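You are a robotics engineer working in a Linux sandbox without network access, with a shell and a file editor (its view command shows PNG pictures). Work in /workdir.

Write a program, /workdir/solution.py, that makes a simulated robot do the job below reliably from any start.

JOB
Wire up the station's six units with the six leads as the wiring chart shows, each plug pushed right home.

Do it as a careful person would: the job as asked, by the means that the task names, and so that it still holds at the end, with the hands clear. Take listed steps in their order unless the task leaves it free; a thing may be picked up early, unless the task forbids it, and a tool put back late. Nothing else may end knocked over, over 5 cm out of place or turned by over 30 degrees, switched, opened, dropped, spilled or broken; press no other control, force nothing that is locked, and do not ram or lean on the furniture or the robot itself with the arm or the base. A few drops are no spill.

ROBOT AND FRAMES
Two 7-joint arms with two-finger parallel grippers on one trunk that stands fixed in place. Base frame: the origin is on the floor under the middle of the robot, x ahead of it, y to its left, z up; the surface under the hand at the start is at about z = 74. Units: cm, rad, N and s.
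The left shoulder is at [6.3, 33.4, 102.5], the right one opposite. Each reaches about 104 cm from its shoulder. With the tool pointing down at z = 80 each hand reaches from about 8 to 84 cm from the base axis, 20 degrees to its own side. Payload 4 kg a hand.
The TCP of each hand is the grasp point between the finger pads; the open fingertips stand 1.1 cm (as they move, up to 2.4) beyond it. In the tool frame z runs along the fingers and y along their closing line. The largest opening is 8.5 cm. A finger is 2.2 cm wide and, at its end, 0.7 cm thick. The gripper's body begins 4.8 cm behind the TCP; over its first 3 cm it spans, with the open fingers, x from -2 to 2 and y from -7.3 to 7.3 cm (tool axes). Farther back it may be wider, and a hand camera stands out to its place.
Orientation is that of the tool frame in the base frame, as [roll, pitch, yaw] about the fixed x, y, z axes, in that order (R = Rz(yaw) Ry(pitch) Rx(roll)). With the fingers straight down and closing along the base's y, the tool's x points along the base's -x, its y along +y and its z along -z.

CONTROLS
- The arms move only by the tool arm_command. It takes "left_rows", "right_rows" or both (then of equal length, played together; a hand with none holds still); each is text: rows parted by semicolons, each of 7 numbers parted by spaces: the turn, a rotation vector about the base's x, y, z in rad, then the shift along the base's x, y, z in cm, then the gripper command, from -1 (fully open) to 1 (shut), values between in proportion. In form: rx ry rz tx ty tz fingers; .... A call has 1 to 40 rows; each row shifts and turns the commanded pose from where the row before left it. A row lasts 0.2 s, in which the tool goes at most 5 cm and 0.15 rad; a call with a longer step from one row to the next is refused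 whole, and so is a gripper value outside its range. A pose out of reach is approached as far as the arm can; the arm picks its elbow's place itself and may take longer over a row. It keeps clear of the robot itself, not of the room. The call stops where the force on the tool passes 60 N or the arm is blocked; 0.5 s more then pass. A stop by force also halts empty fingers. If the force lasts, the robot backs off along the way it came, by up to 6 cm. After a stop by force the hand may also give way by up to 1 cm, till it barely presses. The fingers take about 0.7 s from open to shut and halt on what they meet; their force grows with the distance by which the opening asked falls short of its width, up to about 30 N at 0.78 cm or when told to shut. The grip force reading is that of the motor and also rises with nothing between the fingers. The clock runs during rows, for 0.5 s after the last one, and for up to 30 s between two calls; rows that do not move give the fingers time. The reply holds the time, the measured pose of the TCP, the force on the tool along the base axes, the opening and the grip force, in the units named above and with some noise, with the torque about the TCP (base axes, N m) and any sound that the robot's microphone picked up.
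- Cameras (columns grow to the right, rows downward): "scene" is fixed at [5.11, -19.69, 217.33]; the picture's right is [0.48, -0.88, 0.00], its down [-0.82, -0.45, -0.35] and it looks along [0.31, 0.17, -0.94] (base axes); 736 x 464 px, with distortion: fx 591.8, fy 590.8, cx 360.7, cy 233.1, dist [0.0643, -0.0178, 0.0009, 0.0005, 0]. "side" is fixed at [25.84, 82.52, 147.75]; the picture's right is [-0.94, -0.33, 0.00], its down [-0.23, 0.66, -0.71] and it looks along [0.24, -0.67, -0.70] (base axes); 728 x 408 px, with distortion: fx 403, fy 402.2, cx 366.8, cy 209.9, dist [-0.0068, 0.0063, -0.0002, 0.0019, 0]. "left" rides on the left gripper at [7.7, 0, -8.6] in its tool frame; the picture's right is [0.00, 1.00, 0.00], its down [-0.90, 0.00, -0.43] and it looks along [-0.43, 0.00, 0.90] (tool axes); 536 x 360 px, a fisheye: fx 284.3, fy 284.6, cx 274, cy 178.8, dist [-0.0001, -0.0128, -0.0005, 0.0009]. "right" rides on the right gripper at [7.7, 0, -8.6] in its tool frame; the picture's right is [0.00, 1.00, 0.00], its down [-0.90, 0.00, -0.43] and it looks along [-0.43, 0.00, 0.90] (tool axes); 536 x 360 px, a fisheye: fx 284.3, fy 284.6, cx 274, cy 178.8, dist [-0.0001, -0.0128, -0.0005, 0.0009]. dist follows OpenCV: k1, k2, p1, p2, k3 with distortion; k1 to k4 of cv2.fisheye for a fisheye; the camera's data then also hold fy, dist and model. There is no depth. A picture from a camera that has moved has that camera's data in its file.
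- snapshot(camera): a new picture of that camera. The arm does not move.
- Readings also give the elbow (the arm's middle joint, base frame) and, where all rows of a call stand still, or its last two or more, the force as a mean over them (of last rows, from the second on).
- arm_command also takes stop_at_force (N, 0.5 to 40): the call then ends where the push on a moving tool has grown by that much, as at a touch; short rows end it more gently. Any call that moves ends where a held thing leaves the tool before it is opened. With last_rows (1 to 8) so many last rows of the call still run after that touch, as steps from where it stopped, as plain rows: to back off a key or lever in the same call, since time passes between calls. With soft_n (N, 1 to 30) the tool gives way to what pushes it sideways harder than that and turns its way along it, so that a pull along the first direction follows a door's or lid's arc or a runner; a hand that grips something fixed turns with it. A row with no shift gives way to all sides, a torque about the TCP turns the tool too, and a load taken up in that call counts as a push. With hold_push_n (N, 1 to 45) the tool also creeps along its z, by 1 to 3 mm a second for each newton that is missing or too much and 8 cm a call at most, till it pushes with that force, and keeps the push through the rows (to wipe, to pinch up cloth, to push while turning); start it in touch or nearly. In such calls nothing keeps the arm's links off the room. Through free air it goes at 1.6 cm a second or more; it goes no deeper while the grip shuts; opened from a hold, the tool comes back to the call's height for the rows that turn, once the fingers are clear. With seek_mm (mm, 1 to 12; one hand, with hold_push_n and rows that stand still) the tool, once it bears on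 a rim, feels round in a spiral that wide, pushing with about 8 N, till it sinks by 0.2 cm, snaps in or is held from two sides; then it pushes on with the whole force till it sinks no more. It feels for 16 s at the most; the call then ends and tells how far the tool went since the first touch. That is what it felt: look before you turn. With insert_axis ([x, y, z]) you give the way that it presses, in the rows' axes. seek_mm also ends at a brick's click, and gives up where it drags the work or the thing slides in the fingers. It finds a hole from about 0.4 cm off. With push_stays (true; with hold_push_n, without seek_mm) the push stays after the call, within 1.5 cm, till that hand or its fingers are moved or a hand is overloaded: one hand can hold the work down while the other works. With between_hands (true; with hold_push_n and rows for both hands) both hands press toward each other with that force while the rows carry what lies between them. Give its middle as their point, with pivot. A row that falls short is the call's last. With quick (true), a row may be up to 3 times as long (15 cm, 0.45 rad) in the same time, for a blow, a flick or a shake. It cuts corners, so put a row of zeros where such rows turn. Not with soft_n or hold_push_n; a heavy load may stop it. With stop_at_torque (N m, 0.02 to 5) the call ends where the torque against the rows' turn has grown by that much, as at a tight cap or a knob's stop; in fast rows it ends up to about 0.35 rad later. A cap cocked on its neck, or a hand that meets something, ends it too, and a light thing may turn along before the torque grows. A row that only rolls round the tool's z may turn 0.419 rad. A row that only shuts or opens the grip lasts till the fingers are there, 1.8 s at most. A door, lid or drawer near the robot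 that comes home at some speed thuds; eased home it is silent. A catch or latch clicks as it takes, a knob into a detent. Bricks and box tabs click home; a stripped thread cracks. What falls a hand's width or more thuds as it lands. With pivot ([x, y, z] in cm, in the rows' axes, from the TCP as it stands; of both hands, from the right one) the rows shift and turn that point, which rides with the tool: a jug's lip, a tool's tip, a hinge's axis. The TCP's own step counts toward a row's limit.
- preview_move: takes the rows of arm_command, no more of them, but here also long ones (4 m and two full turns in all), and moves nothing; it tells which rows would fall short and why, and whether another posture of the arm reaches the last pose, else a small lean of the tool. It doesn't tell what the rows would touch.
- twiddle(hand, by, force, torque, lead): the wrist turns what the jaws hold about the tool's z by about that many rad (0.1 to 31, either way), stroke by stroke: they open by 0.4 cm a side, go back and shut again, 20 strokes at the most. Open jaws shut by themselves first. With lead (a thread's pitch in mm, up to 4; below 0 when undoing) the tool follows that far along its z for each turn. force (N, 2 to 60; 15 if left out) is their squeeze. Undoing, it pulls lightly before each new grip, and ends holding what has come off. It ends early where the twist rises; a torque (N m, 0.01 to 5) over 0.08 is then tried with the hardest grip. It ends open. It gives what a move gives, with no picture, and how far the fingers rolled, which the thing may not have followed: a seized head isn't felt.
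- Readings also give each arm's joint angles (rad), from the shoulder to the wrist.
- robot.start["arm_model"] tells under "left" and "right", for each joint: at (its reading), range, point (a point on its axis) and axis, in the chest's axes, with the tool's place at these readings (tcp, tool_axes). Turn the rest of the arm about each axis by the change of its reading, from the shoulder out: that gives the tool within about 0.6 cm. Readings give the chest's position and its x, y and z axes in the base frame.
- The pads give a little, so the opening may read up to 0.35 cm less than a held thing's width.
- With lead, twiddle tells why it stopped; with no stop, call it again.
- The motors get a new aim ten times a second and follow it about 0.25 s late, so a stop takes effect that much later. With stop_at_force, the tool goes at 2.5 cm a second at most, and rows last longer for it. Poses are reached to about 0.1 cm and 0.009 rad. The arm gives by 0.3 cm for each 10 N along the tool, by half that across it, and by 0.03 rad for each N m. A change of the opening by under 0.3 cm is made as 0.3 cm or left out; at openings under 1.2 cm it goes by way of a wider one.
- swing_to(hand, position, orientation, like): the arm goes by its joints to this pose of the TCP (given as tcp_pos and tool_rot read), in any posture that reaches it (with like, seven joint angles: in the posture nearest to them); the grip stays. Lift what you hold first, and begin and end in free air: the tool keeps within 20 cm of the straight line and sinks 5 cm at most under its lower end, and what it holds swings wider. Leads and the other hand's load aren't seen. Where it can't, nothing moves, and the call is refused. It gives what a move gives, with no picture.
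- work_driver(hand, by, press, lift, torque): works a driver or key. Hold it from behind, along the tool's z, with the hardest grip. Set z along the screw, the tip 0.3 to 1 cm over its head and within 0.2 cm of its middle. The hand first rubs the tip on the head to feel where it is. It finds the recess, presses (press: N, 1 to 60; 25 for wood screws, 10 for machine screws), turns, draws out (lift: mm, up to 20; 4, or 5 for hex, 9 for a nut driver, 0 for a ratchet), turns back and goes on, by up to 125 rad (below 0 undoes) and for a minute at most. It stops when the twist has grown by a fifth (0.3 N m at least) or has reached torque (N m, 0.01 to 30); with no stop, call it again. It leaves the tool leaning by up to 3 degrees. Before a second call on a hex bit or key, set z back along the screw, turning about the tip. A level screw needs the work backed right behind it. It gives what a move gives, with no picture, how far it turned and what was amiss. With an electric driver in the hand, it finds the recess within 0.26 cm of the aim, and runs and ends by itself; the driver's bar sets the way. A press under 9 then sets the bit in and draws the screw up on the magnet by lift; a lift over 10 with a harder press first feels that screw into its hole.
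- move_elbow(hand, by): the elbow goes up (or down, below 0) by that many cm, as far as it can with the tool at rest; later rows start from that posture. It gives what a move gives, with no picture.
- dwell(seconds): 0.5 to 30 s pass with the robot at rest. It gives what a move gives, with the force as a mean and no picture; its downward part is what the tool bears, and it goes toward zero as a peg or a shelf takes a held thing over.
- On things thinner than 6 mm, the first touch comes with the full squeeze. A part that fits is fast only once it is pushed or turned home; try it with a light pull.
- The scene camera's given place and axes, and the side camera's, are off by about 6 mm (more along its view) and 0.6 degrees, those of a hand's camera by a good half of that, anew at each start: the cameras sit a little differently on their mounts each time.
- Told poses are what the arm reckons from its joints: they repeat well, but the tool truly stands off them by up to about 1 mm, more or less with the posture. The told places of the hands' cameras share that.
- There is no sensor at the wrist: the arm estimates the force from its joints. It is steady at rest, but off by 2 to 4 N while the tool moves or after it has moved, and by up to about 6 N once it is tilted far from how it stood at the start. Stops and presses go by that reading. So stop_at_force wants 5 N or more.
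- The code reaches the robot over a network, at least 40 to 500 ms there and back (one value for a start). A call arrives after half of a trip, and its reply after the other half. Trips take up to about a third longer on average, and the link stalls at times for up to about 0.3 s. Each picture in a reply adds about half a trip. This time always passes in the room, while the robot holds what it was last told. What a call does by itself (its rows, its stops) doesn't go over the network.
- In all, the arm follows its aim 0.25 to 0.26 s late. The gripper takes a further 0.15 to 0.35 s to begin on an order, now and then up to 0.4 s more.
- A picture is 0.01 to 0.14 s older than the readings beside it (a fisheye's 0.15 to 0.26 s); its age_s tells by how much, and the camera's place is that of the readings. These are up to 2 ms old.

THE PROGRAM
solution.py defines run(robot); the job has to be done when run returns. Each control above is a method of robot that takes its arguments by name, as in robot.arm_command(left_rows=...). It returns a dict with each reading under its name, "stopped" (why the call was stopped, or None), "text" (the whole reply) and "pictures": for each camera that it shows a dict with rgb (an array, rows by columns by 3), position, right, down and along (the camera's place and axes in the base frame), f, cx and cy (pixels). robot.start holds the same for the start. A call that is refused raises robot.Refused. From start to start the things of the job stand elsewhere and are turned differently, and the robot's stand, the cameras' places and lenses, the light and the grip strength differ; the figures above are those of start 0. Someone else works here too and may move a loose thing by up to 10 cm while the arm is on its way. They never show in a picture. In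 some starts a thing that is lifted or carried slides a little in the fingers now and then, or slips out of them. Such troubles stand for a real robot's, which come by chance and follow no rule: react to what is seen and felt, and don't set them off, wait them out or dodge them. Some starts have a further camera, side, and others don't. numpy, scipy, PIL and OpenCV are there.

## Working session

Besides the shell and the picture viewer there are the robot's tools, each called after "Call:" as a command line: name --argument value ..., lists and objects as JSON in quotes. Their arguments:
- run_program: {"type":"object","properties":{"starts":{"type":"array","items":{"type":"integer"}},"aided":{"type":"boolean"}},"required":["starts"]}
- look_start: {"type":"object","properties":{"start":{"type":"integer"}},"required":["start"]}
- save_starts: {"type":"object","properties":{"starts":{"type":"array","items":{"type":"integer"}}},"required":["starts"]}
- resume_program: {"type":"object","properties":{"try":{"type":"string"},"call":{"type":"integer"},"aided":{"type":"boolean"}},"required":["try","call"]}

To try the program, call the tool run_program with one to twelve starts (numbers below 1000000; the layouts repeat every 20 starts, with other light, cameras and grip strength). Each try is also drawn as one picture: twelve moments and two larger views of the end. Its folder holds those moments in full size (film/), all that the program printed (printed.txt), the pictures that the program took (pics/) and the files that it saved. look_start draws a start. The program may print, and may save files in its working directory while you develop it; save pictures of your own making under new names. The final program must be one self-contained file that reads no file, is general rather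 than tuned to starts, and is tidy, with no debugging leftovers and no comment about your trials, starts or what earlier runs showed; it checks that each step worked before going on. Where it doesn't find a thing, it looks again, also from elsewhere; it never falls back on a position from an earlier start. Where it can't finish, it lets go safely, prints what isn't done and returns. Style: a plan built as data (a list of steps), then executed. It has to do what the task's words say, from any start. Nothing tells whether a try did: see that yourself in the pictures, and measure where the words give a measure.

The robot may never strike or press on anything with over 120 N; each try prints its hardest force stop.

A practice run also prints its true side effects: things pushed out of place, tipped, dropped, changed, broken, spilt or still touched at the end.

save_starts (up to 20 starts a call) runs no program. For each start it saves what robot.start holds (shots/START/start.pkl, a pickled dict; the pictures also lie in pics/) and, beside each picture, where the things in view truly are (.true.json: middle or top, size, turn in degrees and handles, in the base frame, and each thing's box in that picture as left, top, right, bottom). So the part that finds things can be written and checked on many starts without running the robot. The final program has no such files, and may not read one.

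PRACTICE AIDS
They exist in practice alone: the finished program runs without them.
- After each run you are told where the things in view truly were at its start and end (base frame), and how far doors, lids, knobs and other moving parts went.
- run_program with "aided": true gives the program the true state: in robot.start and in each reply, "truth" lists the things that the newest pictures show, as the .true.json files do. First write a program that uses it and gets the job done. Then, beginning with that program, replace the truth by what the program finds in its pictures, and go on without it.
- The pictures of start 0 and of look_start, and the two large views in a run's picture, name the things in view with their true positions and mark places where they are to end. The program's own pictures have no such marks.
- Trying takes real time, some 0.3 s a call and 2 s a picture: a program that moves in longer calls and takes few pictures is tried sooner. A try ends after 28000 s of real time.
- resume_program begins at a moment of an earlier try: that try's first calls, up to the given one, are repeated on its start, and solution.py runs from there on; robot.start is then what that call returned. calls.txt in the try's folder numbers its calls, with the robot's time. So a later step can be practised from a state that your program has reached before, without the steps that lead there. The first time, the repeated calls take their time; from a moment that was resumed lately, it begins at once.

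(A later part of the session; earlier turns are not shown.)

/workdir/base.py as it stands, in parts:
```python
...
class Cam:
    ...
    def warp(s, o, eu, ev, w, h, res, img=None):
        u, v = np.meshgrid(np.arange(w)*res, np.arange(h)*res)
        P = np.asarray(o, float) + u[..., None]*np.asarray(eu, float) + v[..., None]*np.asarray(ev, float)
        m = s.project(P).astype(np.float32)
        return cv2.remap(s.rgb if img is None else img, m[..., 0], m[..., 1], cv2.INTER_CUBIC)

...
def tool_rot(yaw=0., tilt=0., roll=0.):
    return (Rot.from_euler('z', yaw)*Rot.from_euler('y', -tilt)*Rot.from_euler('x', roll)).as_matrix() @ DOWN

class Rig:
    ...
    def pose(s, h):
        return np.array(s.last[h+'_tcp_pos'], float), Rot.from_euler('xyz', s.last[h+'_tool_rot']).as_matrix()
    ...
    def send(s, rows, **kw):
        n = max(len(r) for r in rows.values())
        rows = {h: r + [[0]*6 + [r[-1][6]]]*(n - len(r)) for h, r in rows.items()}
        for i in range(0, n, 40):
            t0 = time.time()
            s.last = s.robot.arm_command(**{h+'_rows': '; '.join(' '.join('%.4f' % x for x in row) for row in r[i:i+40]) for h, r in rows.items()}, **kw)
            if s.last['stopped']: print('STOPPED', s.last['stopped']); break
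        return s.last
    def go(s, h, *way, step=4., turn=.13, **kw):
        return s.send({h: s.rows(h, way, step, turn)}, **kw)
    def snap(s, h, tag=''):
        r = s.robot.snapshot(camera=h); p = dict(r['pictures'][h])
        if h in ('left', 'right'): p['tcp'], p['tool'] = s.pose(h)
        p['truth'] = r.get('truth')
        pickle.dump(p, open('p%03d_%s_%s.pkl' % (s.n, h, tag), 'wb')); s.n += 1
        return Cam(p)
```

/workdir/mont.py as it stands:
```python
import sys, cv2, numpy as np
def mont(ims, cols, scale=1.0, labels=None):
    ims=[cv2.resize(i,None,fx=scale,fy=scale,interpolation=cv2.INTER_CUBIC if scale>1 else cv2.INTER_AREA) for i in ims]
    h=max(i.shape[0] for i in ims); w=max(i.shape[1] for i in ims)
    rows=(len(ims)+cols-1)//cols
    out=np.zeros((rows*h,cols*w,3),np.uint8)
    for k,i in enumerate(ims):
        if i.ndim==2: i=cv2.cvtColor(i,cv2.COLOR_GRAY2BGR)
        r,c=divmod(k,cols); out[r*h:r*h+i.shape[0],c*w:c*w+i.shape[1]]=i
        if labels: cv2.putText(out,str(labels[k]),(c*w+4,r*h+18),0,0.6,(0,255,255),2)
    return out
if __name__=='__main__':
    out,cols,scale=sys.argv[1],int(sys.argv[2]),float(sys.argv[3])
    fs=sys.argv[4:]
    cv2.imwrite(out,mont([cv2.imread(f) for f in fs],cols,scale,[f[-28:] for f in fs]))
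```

Call:
run_program --starts '[0]' --aided true

```text
start 0: the program ran to its end; ended at 35 s after 37 calls; force stops 0; side effects: none; picture: runs/002_start0/film.png
truly, at the start (base frame, cm): yellow lead middle [51.6, 29.4, 74.5]; yellow plug middle [55.4, 45.3, 74.7], turned -8.0 degrees; yellow plug middle [50.6, 13.1, 74.7], turned 172.0 degrees; white lead middle [48.4, 14.3, 74.3]; white plug middle [47.9, 30.5, 74.8], turned 6.0 degrees; white plug middle [51.9, -1.7, 74.7], turned -173.0 degrees; red lead middle [44.7, 35.8, 74.2]; red plug middle [38.6, 50.4, 74.6], turned 23.0 degrees; red plug middle [51.2, 21.0, 74.6], turned -157.0 degrees; green lead middle [46.8, -26.3, 74.2]; green plug middle [44.0, -10.6, 74.5], turned 10.0 degrees; green plug middle [49.4, -42.1, 74.5], turned -170.0 degrees; orange lead middle [40.0, -19.9, 74.2]; orange plug middle [38.4, -4.0, 74.6], turned 6.0 degrees; orange plug middle [41.6, -35.8, 74.6], turned -174.0 degrees; black lead middle [39.3, -17.7, 74.3]
truly, at the end (base frame, cm): yellow lead middle [51.6, 29.4, 74.5]; yellow plug middle [55.4, 45.3, 74.7], turned -8.0 degrees; yellow plug middle [50.6, 13.1, 74.7], turned 172.0 degrees; white lead middle [48.4, 14.3, 74.3]; white plug middle [47.9, 30.5, 74.8], turned 6.0 degrees; white plug middle [51.9, -1.7, 74.7], turned -173.0 degrees; red lead middle [44.7, 35.8, 74.2]; red plug middle [38.6, 50.4, 74.6], turned 23.0 degrees; red plug middle [51.2, 21.0, 74.6], turned -157.0 degrees; green lead middle [46.8, -26.3, 74.2]; green plug middle [44.0, -10.6, 74.5], turned 10.0 degrees; green plug middle [49.4, -42.1, 74.5], turned -170.0 degrees; orange lead middle [40.0, -19.9, 74.2]; orange plug middle [38.4, -4.0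, 74.6], turned 6.0 degrees; orange plug middle [41.6, -35.8, 74.6], turned -174.0 degrees; black lead middle [39.3, -17.7, 74.3]
, 0.604, -3.14]
left_ft_force: [-1.0, -0.8, 1.8]
left_ft_torque: [0.17, -0.03, -0.04]
left_grip_width: 8.53
left_grasp_force: 0.2
left_joint angles: [1.086, 0.644, 0.988, 2.353, -2.178, 0.387, -1.398]
left_elbow: [18.71, 10.6, 135.79]
right_tcp_pos: [50.99, -26.0, 84.95]
right_tool_rot: [3.14, 0.6, -3.136]
right_ft_force: [1.1, 0.9, -0.1]
right_ft_torque: [-0.07, 0.19, -0.06]
right_grip_width: 8.53
right_grasp_force: 0.0
right_joint angles: [0.063, 0.469, -0.23, 2.36, 2.421, 0.356, 0.527]
right_elbow: [24.91, -32.38, 140.1]
left joints allow a turn about the tool's z of: [5.061, -2.443]
right joints allow a turn about the tool's z of: [4.189, -3.142]
chest position: [-0.02, -0.02, 102.5]
chest axes: [[1.0, -0.0001, 0.0], [0.0001, 1.0, 0.0], [0.0, 0.0, 1.0]] [] 5.057271718978882
t: 9.4
left_tcp_pos: [51.07, 4.97, 85.03]
left_tool_rot: [-3.14, 0.597, -3.141]
left_ft_force: [-0.6, 0.3, 2.0]
left_ft_torque: [0.04, 0.02, -0.12]
left_grip_width: 8.53
left_grasp_force: 0.1
left_joint angles: [1.133, 0.618, 0.485, 2.032, -2.25, -0.175, -1.642]
left_elbow: [17.01, 10.99, 136.59]
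right_tcp_pos: [51.02, -39.56, 85.03]
right_tool_rot: [-3.14, 0.6, 3.14]
right_ft_force: [0.5, 0.3, -0.1]
right_ft_torque: [0.0, 0.11, -0.09]
right_grip_width: 8.53
right_grasp_force: 0.1
right_joint angles: [-0.627, 0.515, -0.517, 2.354, 2.733, 0.288, 0.667]
right_elbow: [22.21, -45.5, 139.29]
left joints allow a turn about the tool's z of: [5.061, -2.094]
right joints allow a turn about the tool's z of: [4.712, -2.618]
chest position: [-0.02, -0.02, 102.5]
chest axes: [[1.0, -0.0001, 0.0], [0.0001, 1.0, 0.0], [0.0, 0.0, 1.0]] [] 8.254989385604858
t: 34.8
left_tcp_pos: [50.05, 18.04, 79.02]
left_tool_rot: [-3.14, -0.002, 3.142]
left_ft_force: [-0.7, -0.3, 0.3]
left_mean force: [-0.78, -0.35, 0.36]
left_ft_torque: [0.07, -0.21, 0.04]
left_grip_width: 0.0
left_grasp_force: 24.1
left_joint angles: [-0.073, 0.81, -0.632, 1.759, -2.501, -0.791, -0.88]
left_elbow: [36.1, 35.91, 131.8]
right_tcp_pos: [44.0, -8.93, 79.04]
right_tool_rot: [3.14, 0.003, 3.141]
right_ft_force: [-0.9, -0.7, 0.4]
right_mean force: [-0.88, -0.51, 0.31]
right_ft_torque: [0.08, -0.12, -0.04]
right_grip_width: 8.53
right_grasp_force: 0.0
right_joint angles: [0.063, 0.85, -0.799, 1.815, 0.813, 0.838, 1.869]
right_elbow: [37.3, -31.79, 130.59]
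left joints allow a turn about the tool's z of: [4.363, -2.618]
chest position: [-0.02, -0.02, 102.5]
chest axes: [[1.0, 0.0, 0.0], [0.0, 1.0, 0.0], [0.0, 0.0, 1.0]] 32.42512226104736
```

```bash
cd /workdir; ls runs/002_start0 runs/002_start0/pics; cat > pv.py <<'E'
import sys,pickle,cv2,glob
from mont import mont
out,cols,scale=sys.argv[1],int(sys.argv[2]),float(sys.argv[3])
fs=sys.argv[4:]
cv2.imwrite(out,mont([pickle.load(open(f,'rb'))['rgb'][::-1,::-1,::-1].copy() for f in fs],cols,scale,[f.split('/')[-1] for f in fs]))
E
python3 pv.py v/a.png 2 1.6 runs/002_start0/p00[0-7]*.pkl;  python3 pv.py v/b.png 3 1.2 runs/002_start0/p00[89]*.pkl runs/002_start0/p01*.pkl
```

```text
runs/002_start0:
calls.txt
film
film.png
p000_left_unit.pkl
p001_right_unit.pkl
p002_left_unit.pkl
p003_right_unit.pkl
p004_left_unit.pkl
p005_right_unit.pkl
p006_left_low.pkl
p007_right_low.pkl
p008_left_plug.pkl
p009_right_plug.pkl
p010_left_plug.pkl
p011_right_plug.pkl
p012_left_plug.pkl
p013_right_plug.pkl
p014_right_near.pkl
p015_left_near.pkl
p016_left_shut.pkl
pics
printed.txt
solution.py

runs/002_start0/pics:
000_left.json
000_left.png
000_right.json
000_right.png
000_scene.json
000_scene.png
000_side.json
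000_side.png
003_left.json
003_left.png
004_right.json
004_right.png
008_left.json
008_left.png
009_right.json
009_right.png
012_left.json
012_left.png
013_right.json
013_right.png
017_left.json
017_left.png
018_right.json
018_right.png
022_left.json
022_left.png
023_right.json
023_right.png
026_left.json
026_left.png
027_right.json
027_right.png
031_left.json
031_left.png
032_right.json
032_right.png
037_right.json
037_right.png
040_left.json
040_left.png
043_left.json
043_left.png
```

View /workdir/v/a.png

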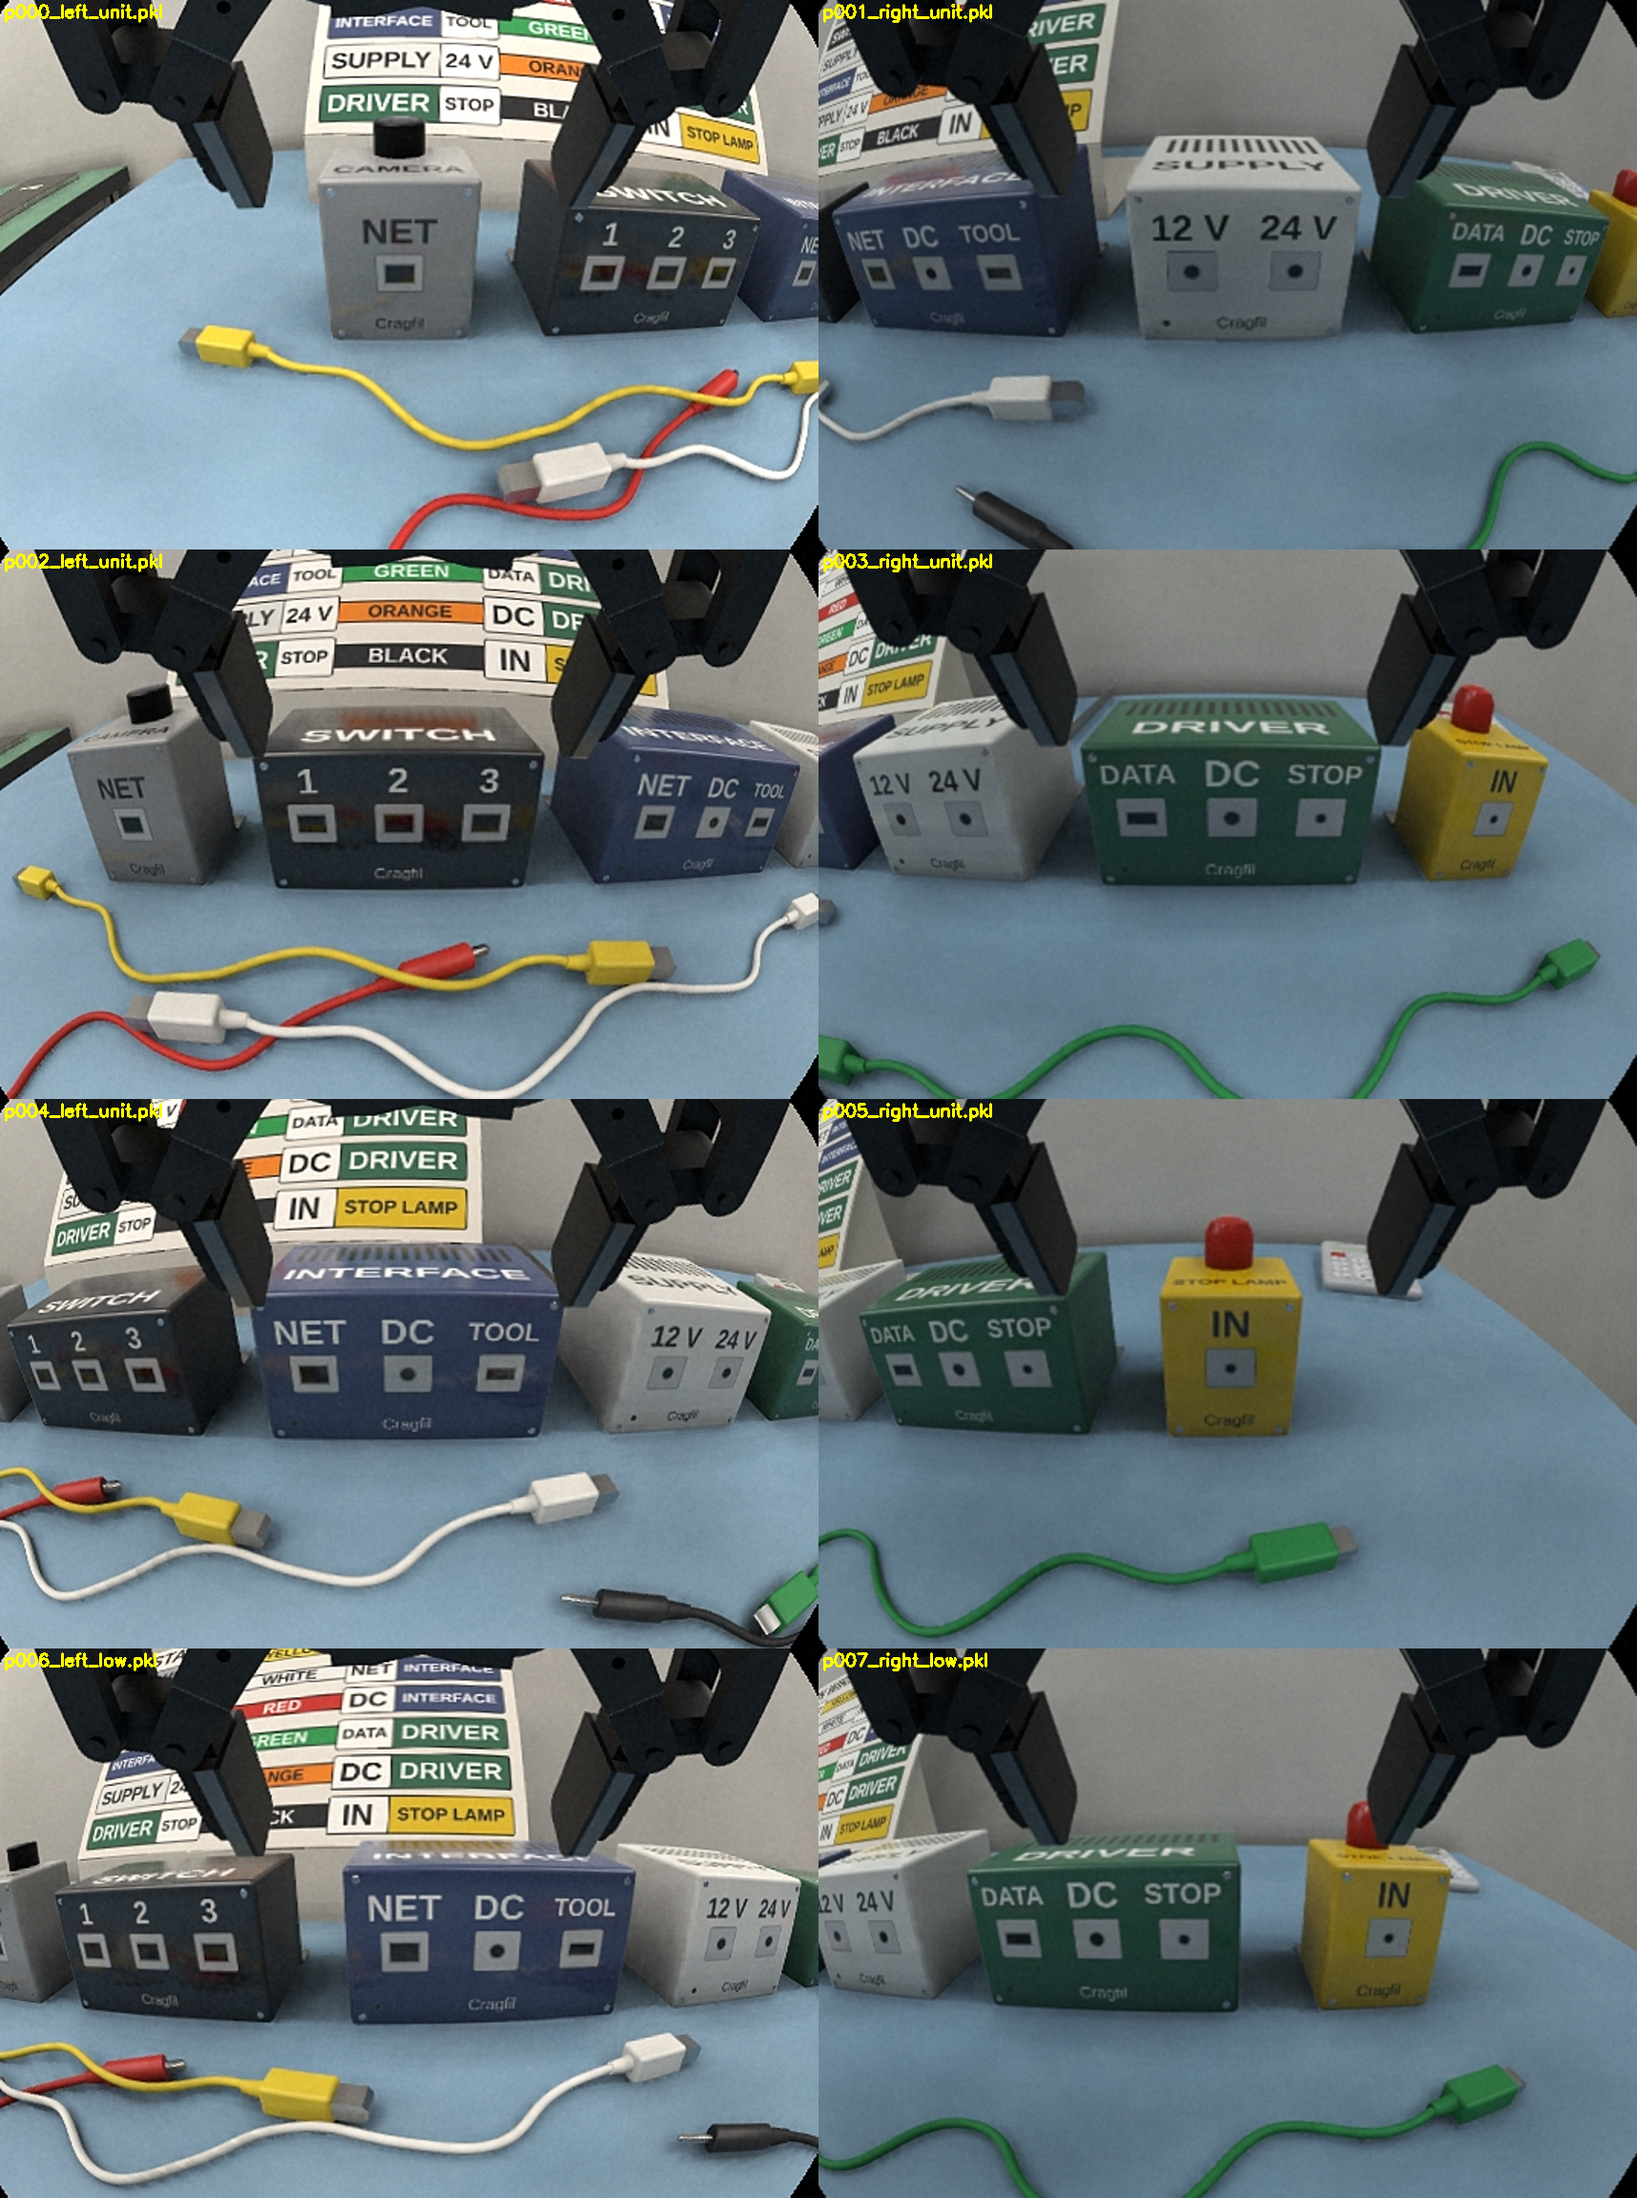

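View /workdir/v/b.png

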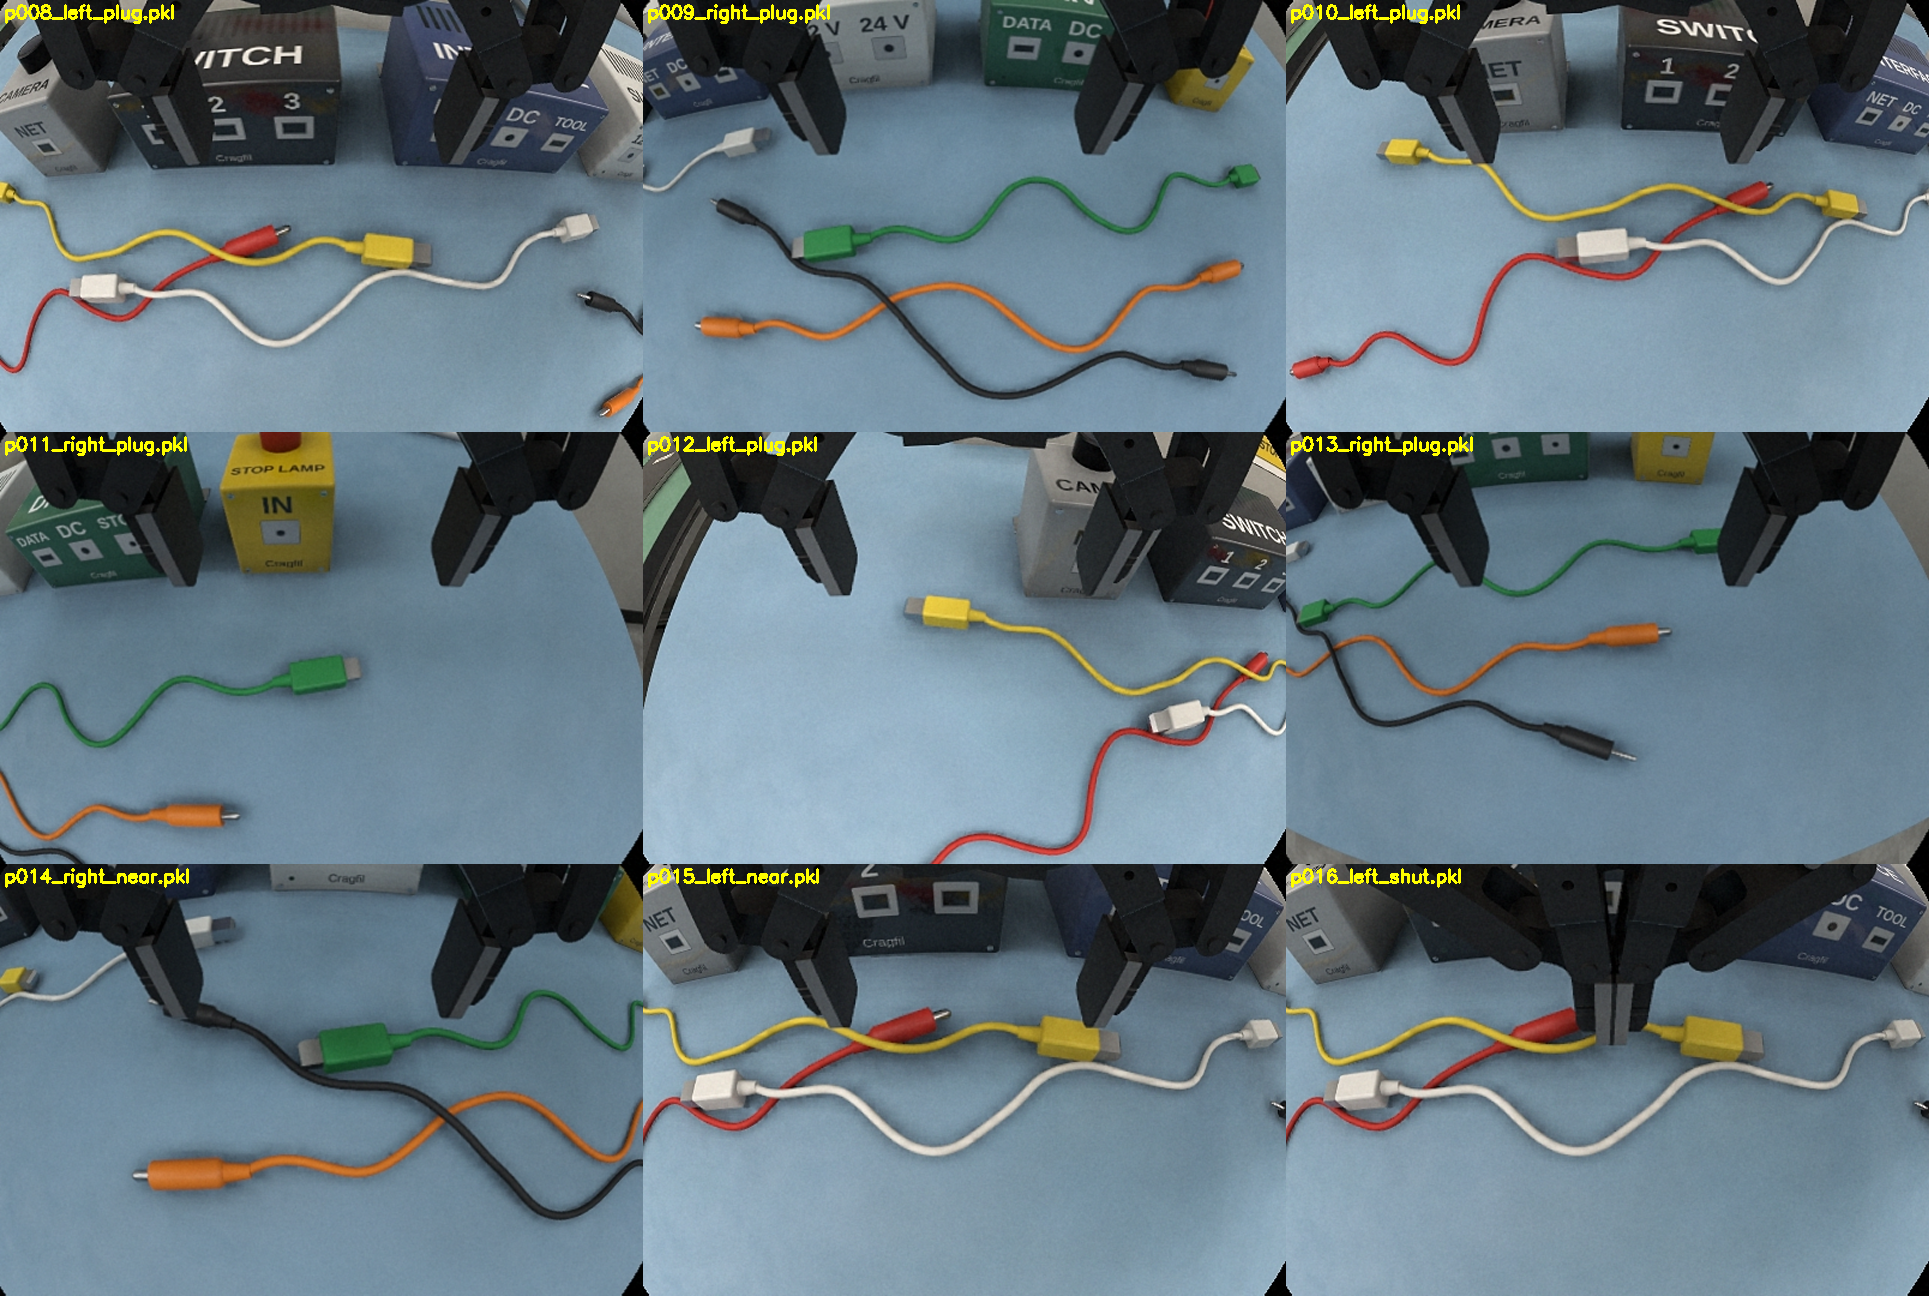

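```bash
cd /workdir; cat > t2.py <<'E'
from base import *
from mont import mont
import glob
fs=sorted(glob.glob('runs/002_start0/p0*.pkl'))
P=[pickle.load(open(f,'rb')) for f in fs]
ims=[]
for i,y in [(0,36),(2,22),(4,5),(1,-10),(3,-26),(5,-39.5)]:
    c=Cam(P[i]); print(c.pos, P[i]['tcp'], P[i]['tool'].T@(c.pos-P[i]['tcp']))
    im=c.warp([57.3,y+8,83],[0,-1,0],[0,0,-1],640,400,0.025)[...,::-1].copy()
    for k in range(0,17): cv2.line(im,(k*40,0),(k*40,10),(0,255,255),1); cv2.putText(im,'%g'%(y+8-k),(k*40-8,22),0,.35,(0,255,255),1)
    for k in range(0,10): cv2.line(im,(0,k*40),(10,k*40),(0,255,255),1); cv2.putText(im,'%g'%(83-k),(12,k*40+4),0,.35,(0,255,255),1)
    ims.append(im)
cv2.imwrite('v/a.png',mont(ims,3,1))
ims=[]
for i,(x,y,z) in [(8,(50.6,13.1,74.7)),(10,(47.9,30.5,74.7)),(12,(55.4,45.3,74.7)),(14,(44,-10.6,74.55)),(14,(38.4,-4,74.6)),(13,(41.6,-35.8,74.6)),(13,(35.5,-33.2,74.5)),(11,(49.4,-42.1,74.55)),(15,(51.2,21,74.6))]:
    c=Cam(P[i])
    im=c.warp([x+2,y+4,z],[0,-1,0],[-1,0,0],640,320,0.0125)[...,::-1].copy()
    for k in range(0,17): cv2.line(im,(k*40,0),(k*40,10 if k%2 else 20),(0,255,255),1)
    for k in range(0,10): cv2.line(im,(0,k*40),(10 if k%2 else 20,k*40),(0,255,255),1)
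    cv2.circle(im,(320,160),2,(255,0,255),-1)
    ims.append(im)
cv2.imwrite('v/b.png',mont(ims,3,1))
print(P[14]['truth'])
E
python3 t2.py
```

```text
[39.88 36.06 87.89] [50.98 36.04 85.03] [ 7.57207916  0.04617301 -8.60531727]
[39.84 21.99 87.74] [50.97 21.99 84.94] [ 7.57053246  0.03146404 -8.62571436]
[39.96  5.02 87.95] [51.05  4.96 85.05] [ 7.54150841  0.01132247 -8.63291508]
[39.87 -9.92 87.9 ] [51.   -9.97 85.08] [ 7.58516682  0.0237415  -8.61954063]
[ 39.86 -26.04  87.8 ] [ 51.   -26.02  84.94] [ 7.5793098   0.03877838 -8.65055831]
[ 39.9  -39.43  87.82] [ 51.02 -39.51  85.02] [ 7.59682663  0.0486089  -8.58991632]
[{'name': 'yellow lead', 'centre': [51.6, 29.4, 74.5], 'corners': [[51.0, 15.4, 74.7], [51.0, 15.4, 74.7], [55.0, 42.9, 74.7], [55.0, 42.9, 74.7]], 'top_z': 75.1}, {'name': 'yellow plug', 'centre': [55.4, 45.3, 74.7], 'size': [1.5, 1.4, 5.1], 'yaw': -8.0, 'tilt': 90, 'foot_top_z': [74.0, 75.4]}, {'name': 'yellow plug', 'centre': [50.6, 13.1, 74.7], 'size': [1.5, 1.4, 5.1], 'yaw': 172.0, 'tilt': 90, 'foot_top_z': [74.0, 75.4]}, {'name': 'white lead', 'centre': [48.4, 14.3, 74.3], 'corners': [[48.2, 28.1, 74.7], [51.6, 0.6, 74.7], [51.6, 0.6, 74.7], [48.2, 28.1, 74.7]], 'top_z': 74.7}, {'name': 'white plug', 'centre': [47.9, 30.5, 74.8], 'size': [1.5, 1.4, 5.1], 'yaw': 6.0, 'tilt': 91, 'foot_top_z': [74.0, 75.5]}, {'name': 'white plug', 'centre': [51.9, -1.7, 74.7], 'size': [1.5, 1.4, 5.1], 'yaw': -173.0, 'tilt': 90, 'foot_top_z': [74.0, 75.4]}, {'name': 'red lead', 'centre': [44.7, 35.8, 74.2], 'corners': [[39.5, 48.3, 74.6], [50.3, 23.1, 74.6], [50.3, 23.1, 74.6], [39.5, 48.3, 74.6]], 'top_z': 74.6}, {'name': 'red plug', 'centre': [38.6, 50.4, 74.6], 'size': [1.2, 1.2, 5.0], 'yaw': 23.0, 'tilt': 90, 'foot_top_z': [74.0, 75.2]}, {'name': 'red plug', 'centre':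 [51.2, 21.0, 74.6], 'size': [1.2, 1.2, 5.0], 'yaw': -157.0, 'tilt': 90, 'foot_top_z': [74.0, 75.2]}, {'name': 'green lead', 'centre': [46.8, -26.3, 74.2], 'corners': [[44.4, -12.9, 74.5], [49.1, -39.8, 74.6], [49.1, -39.8, 74.6], [44.4, -12.9, 74.5]], 'top_z': 74.6}, {'name': 'green plug', 'centre': [44.0, -10.6, 74.5], 'size': [1.7, 1.1, 4.9], 'yaw': 10.0, 'tilt': 90, 'foot_top_z': [74.0, 75.1]}, {'name': 'green plug', 'centre': [49.4, -42.1, 74.5], 'size': [1.7, 1.1, 4.9], 'yaw': -170.0, 'tilt': 90, 'foot_top_z': [74.0, 75.1]}, {'name': 'orange lead', 'centre': [40.0, -19.9, 74.2], 'corners': [[38.7, -6.2, 74.6], [41.4, -33.5, 74.6], [41.4, -33.5, 74.6], [38.7, -6.2, 74.6]], 'top_z': 74.6}, {'name': 'orange plug', 'centre': [38.4, -4.0, 74.6], 'size': [1.2, 1.2, 5.0], 'yaw': 6.0, 'tilt': 90, 'foot_top_z': [74.0, 75.2]}, {'name': 'orange plug', 'centre': [41.6, -35.8, 74.6], 'size': [1.2, 1.2, 5.0], 'yaw': -174.0, 'tilt': 90, 'foot_top_z': [74.0, 75.2]}, {'name': 'black lead', 'centre': [39.3, -17.7, 74.3], 'corners': [[36.1, -31.1, 74.5], [36.1, -31.1, 74.5], [45.4, -4.9, 74.5], [45.4, -4.9, 74.5]], 'top_z': 74.6}]
```

View /workdir/v/a.png

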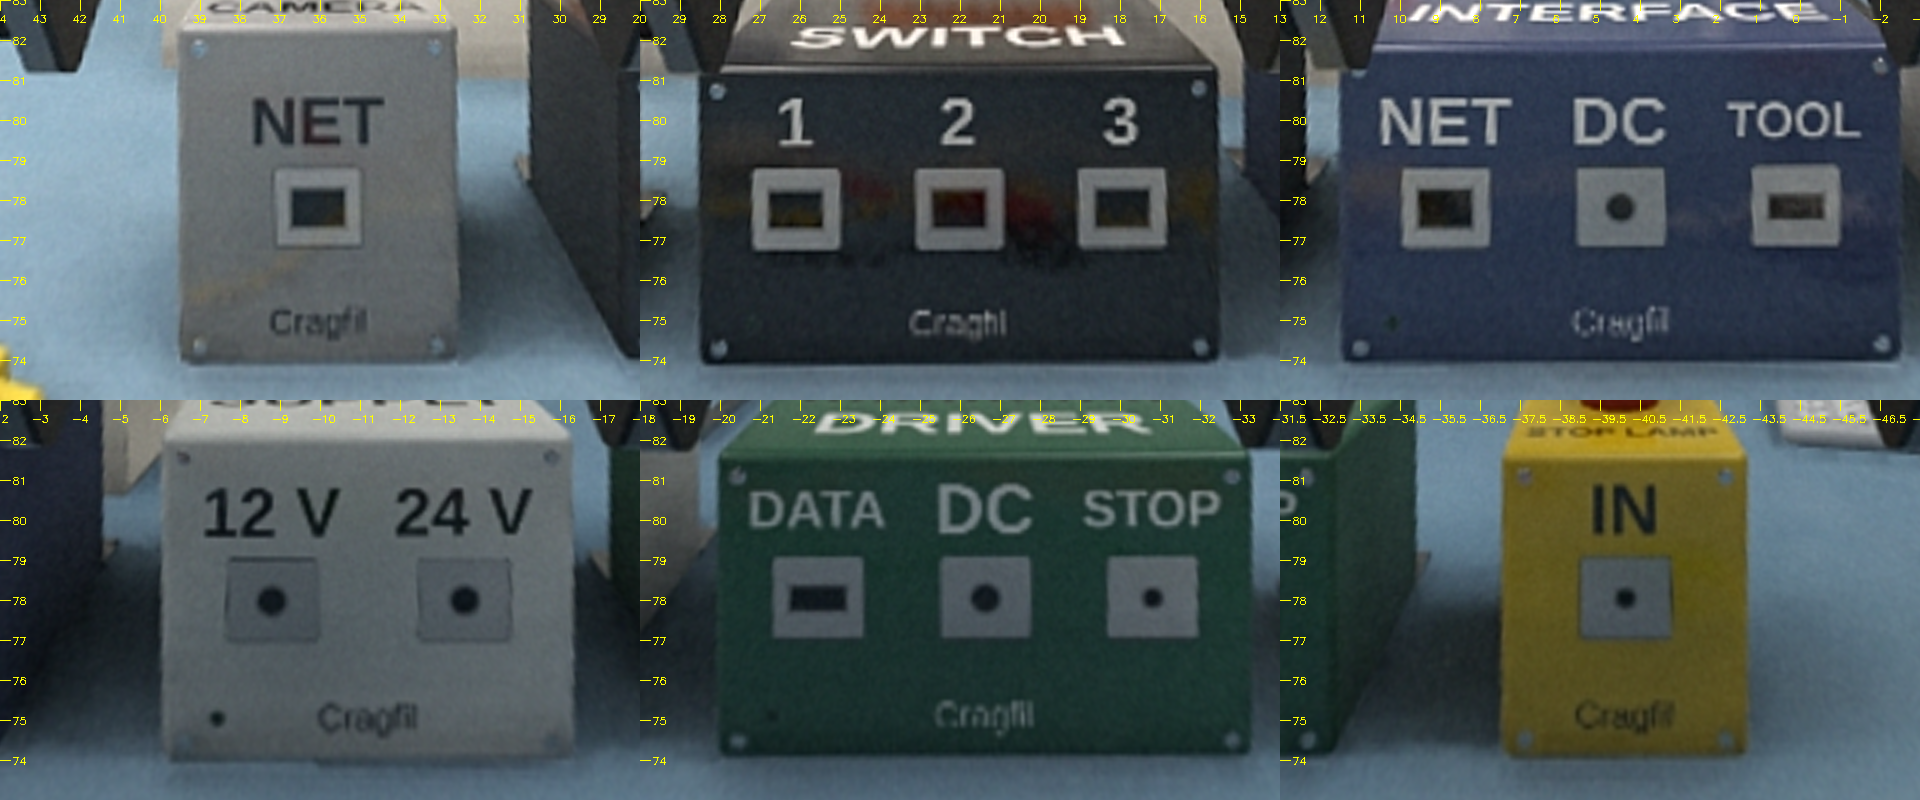

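View /workdir/v/b.png

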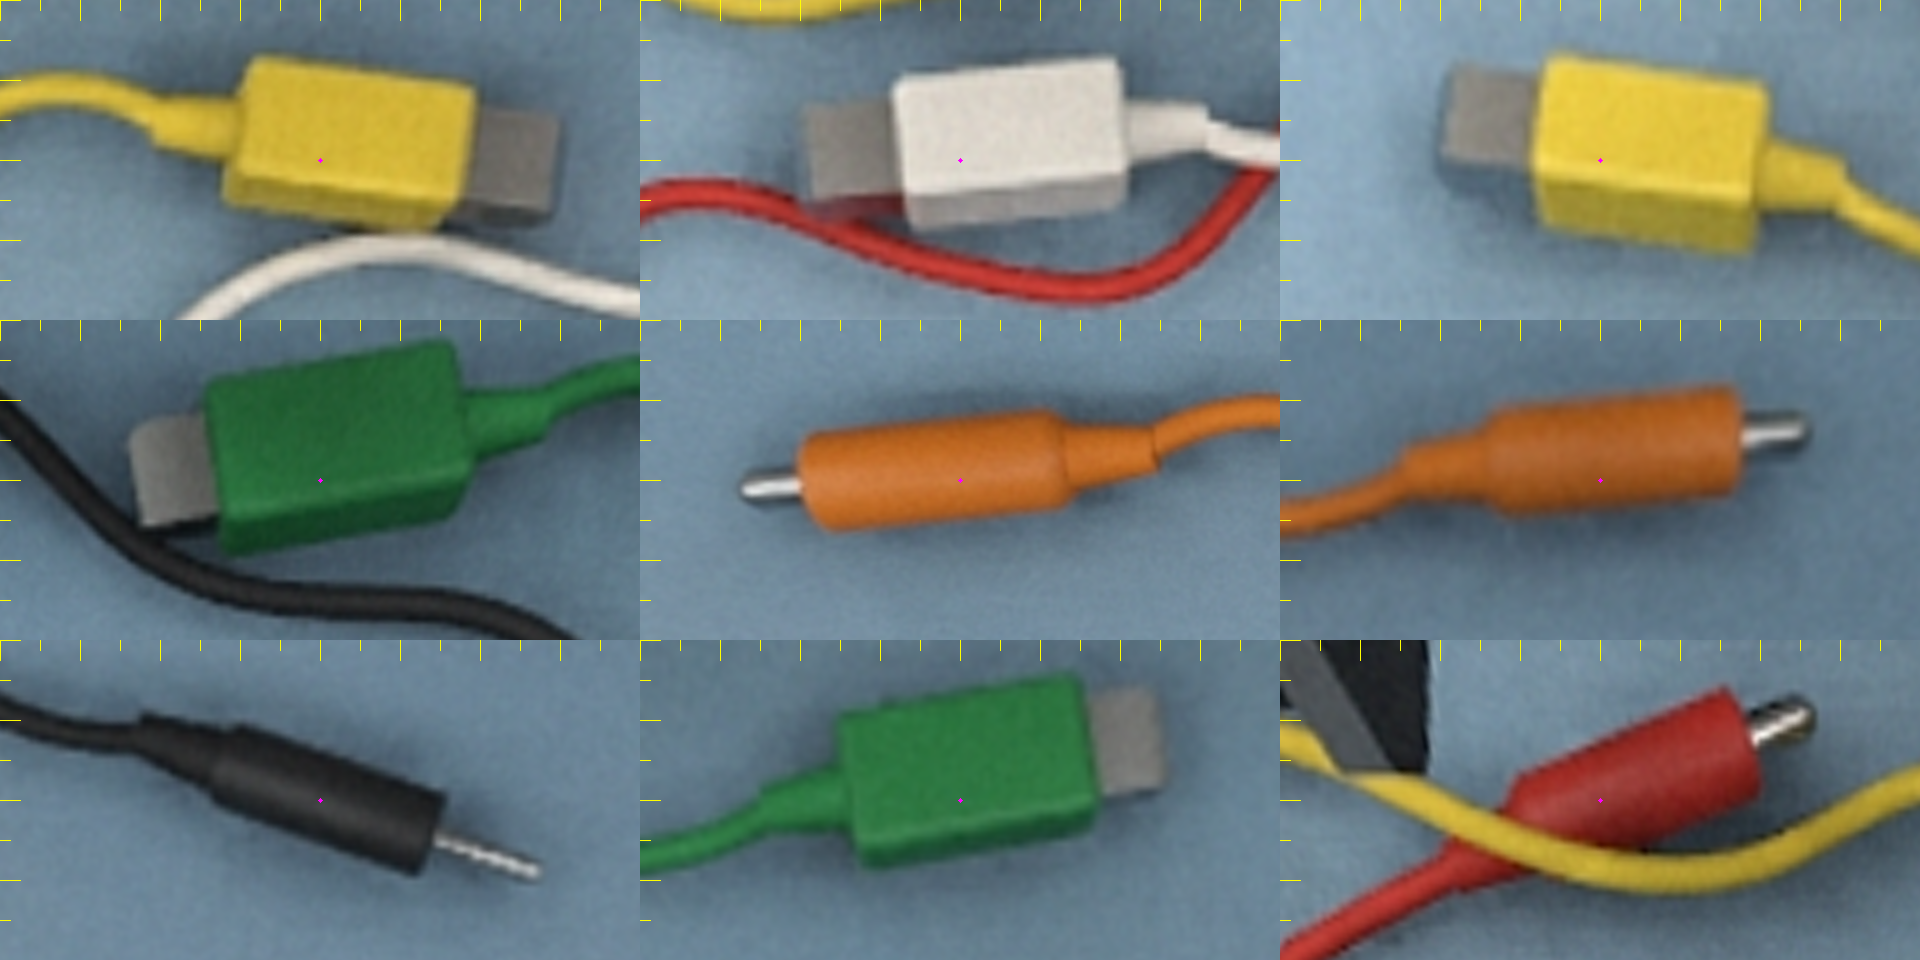

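```bash
cd /workdir; cat > e2.py <<'E'

def gcmd(w): return 1 - 2*w/8.5
def short(g, h):
    r = g.last
    extra = [l for l in r['text'].split('\n') if not any(l.startswith(k) for k in ('left_', 'right_', 'chest', 't:', 'left joints', 'right joints'))]
    return 't=%.1f pos %s rot %s F %s T %s w %.2f gf %.1f stop %s %s' % (r['t'], r[h+'_tcp_pos'], r[h+'_tool_rot'], r[h+'_ft_force'], r[h+'_ft_torque'], r[h+'_grip_width'], r[h+'_grasp_force'], r['stopped'], extra)
def still(g, h, n=2, **kw): return g.send({h: [[0]*6+[g.grip[h]]]*n}, **kw)
def plugs(g, col, cam='scene'):
    r = g.robot.snapshot(camera=cam)
    return [t for t in r['truth'] if t['name'] == col+' plug']
TILT = .2
def run(robot):
    g = Rig(robot); h = 'right'
    g.grip[h] = gcmd(1.4)
    g.go(h, ([45, -52, 80], tool_rot(0, 0)), ([45, -52, 77.2], tool_rot(0, 0))); still(g, h); print(short(g, h))
    g.go(h, ([45, -52, 75.5], tool_rot(0, 0)), step=.1, stop_at_force=6); print('touch', short(g, h)); still(g, h); print(short(g, h))
    g.go(h, ([45, -52, 82], tool_rot(0, 0)))
    g.go('left', ([46, 5, 84], tool_rot(-1.1, .6)))
    for col, near, sy, w, front, nose, mode in [('green', (49.4, -42.1), -22.5, 1.7, 1.6, .8, 'plain'), ('orange', (41.6, -35.8), -26.65, 1.2, 1.6, .8, 'seek')]:
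        t = min(plugs(g, col, 'right'), key=lambda t: np.hypot(t['centre'][0]-near[0], t['centre'][1]-near[1]))
        c = np.array(t['centre']); c[2] = 74 + t['size'][1]/2; yaw = math.radians((t['yaw']+90+180) % 360-180); print(t)
        R = tool_rot(yaw, TILT)
        zt = 74 + .12 + 2.45*math.cos(TILT) + 1.1*math.sin(TILT)
        s = (zt - c[2])/math.cos(TILT)
        ax = np.array([math.cos(yaw), math.sin(yaw), 0])
        p = c - .2*ax - s*R[:, 2]
        inhand = R.T @ (c - p)
        g.grip[h] = gcmd(w+1.4)
        g.go(h, (p+[0, 0, 7], R)); still(g, h); g.snap(h, 'over')
        g.go(h, (p+[0, 0, 1.5], R)); g.go(h, (p, R), step=.5, stop_at_force=8); still(g, h); print('down', short(g, h)); g.snap(h, 'down')
        g.grip[h] = 1; still(g, h, 1); print('shut', short(g, h)); g.snap(h, 'shut')
        g.go(h, (p+[0, 0, 6], R), step=2); still(g, h); print('up', short(g, h)); g.snap(h, 'up'); print(plugs(g, col, h))
        R = tool_rot(0, TILT)
        tip = lambda gap: np.array([57.35 - gap - front - nose, sy, 78.0]) - R @ inhand
        g.go(h, (tip(4)+[0, 0, 2], R), (tip(1), R), step=2); still(g, h); print('before', short(g, h), tip(1)); g.snap(h, 'before'); g.snap('left', 'before'); print(plugs(g, col, h))
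        if mode == 'plain':
            for gap in [.3, 0, -.2, -.4, -.6, -.8, -1, -1.2, -1.4]:
                p0, _ = g.pose(h)
                g.go(h, (tip(gap), R), step=.2, stop_at_force=20); print(gap, short(g, h))
                if g.last['stopped']: break
        else:
            g.go(h, (tip(.3)+[0, .25, .15], R)); still(g, h, 2, hold_push_n=20, seek_mm=5, insert_axis=[1, 0, 0]); print(short(g, h))
        still(g, h); print('in', short(g, h)); g.snap(h, 'in'); g.snap('left', 'in'); print(plugs(g, col, h))
        g.grip[h] = gcmd(w+1.2); still(g, h, 1); print('open', short(g, h))
        p, _ = g.pose(h); g.go(h, (p+[-1, 0, 6], R)); still(g, h); g.snap(h, 'after'); g.snap('left', 'after'); print(plugs(g, col, h))
    g.go(h, ([45, -25, 95], R)); g.snap(h, 'end')
E
cat base.py e2.py > solution.py
```

```text
(no output)
```

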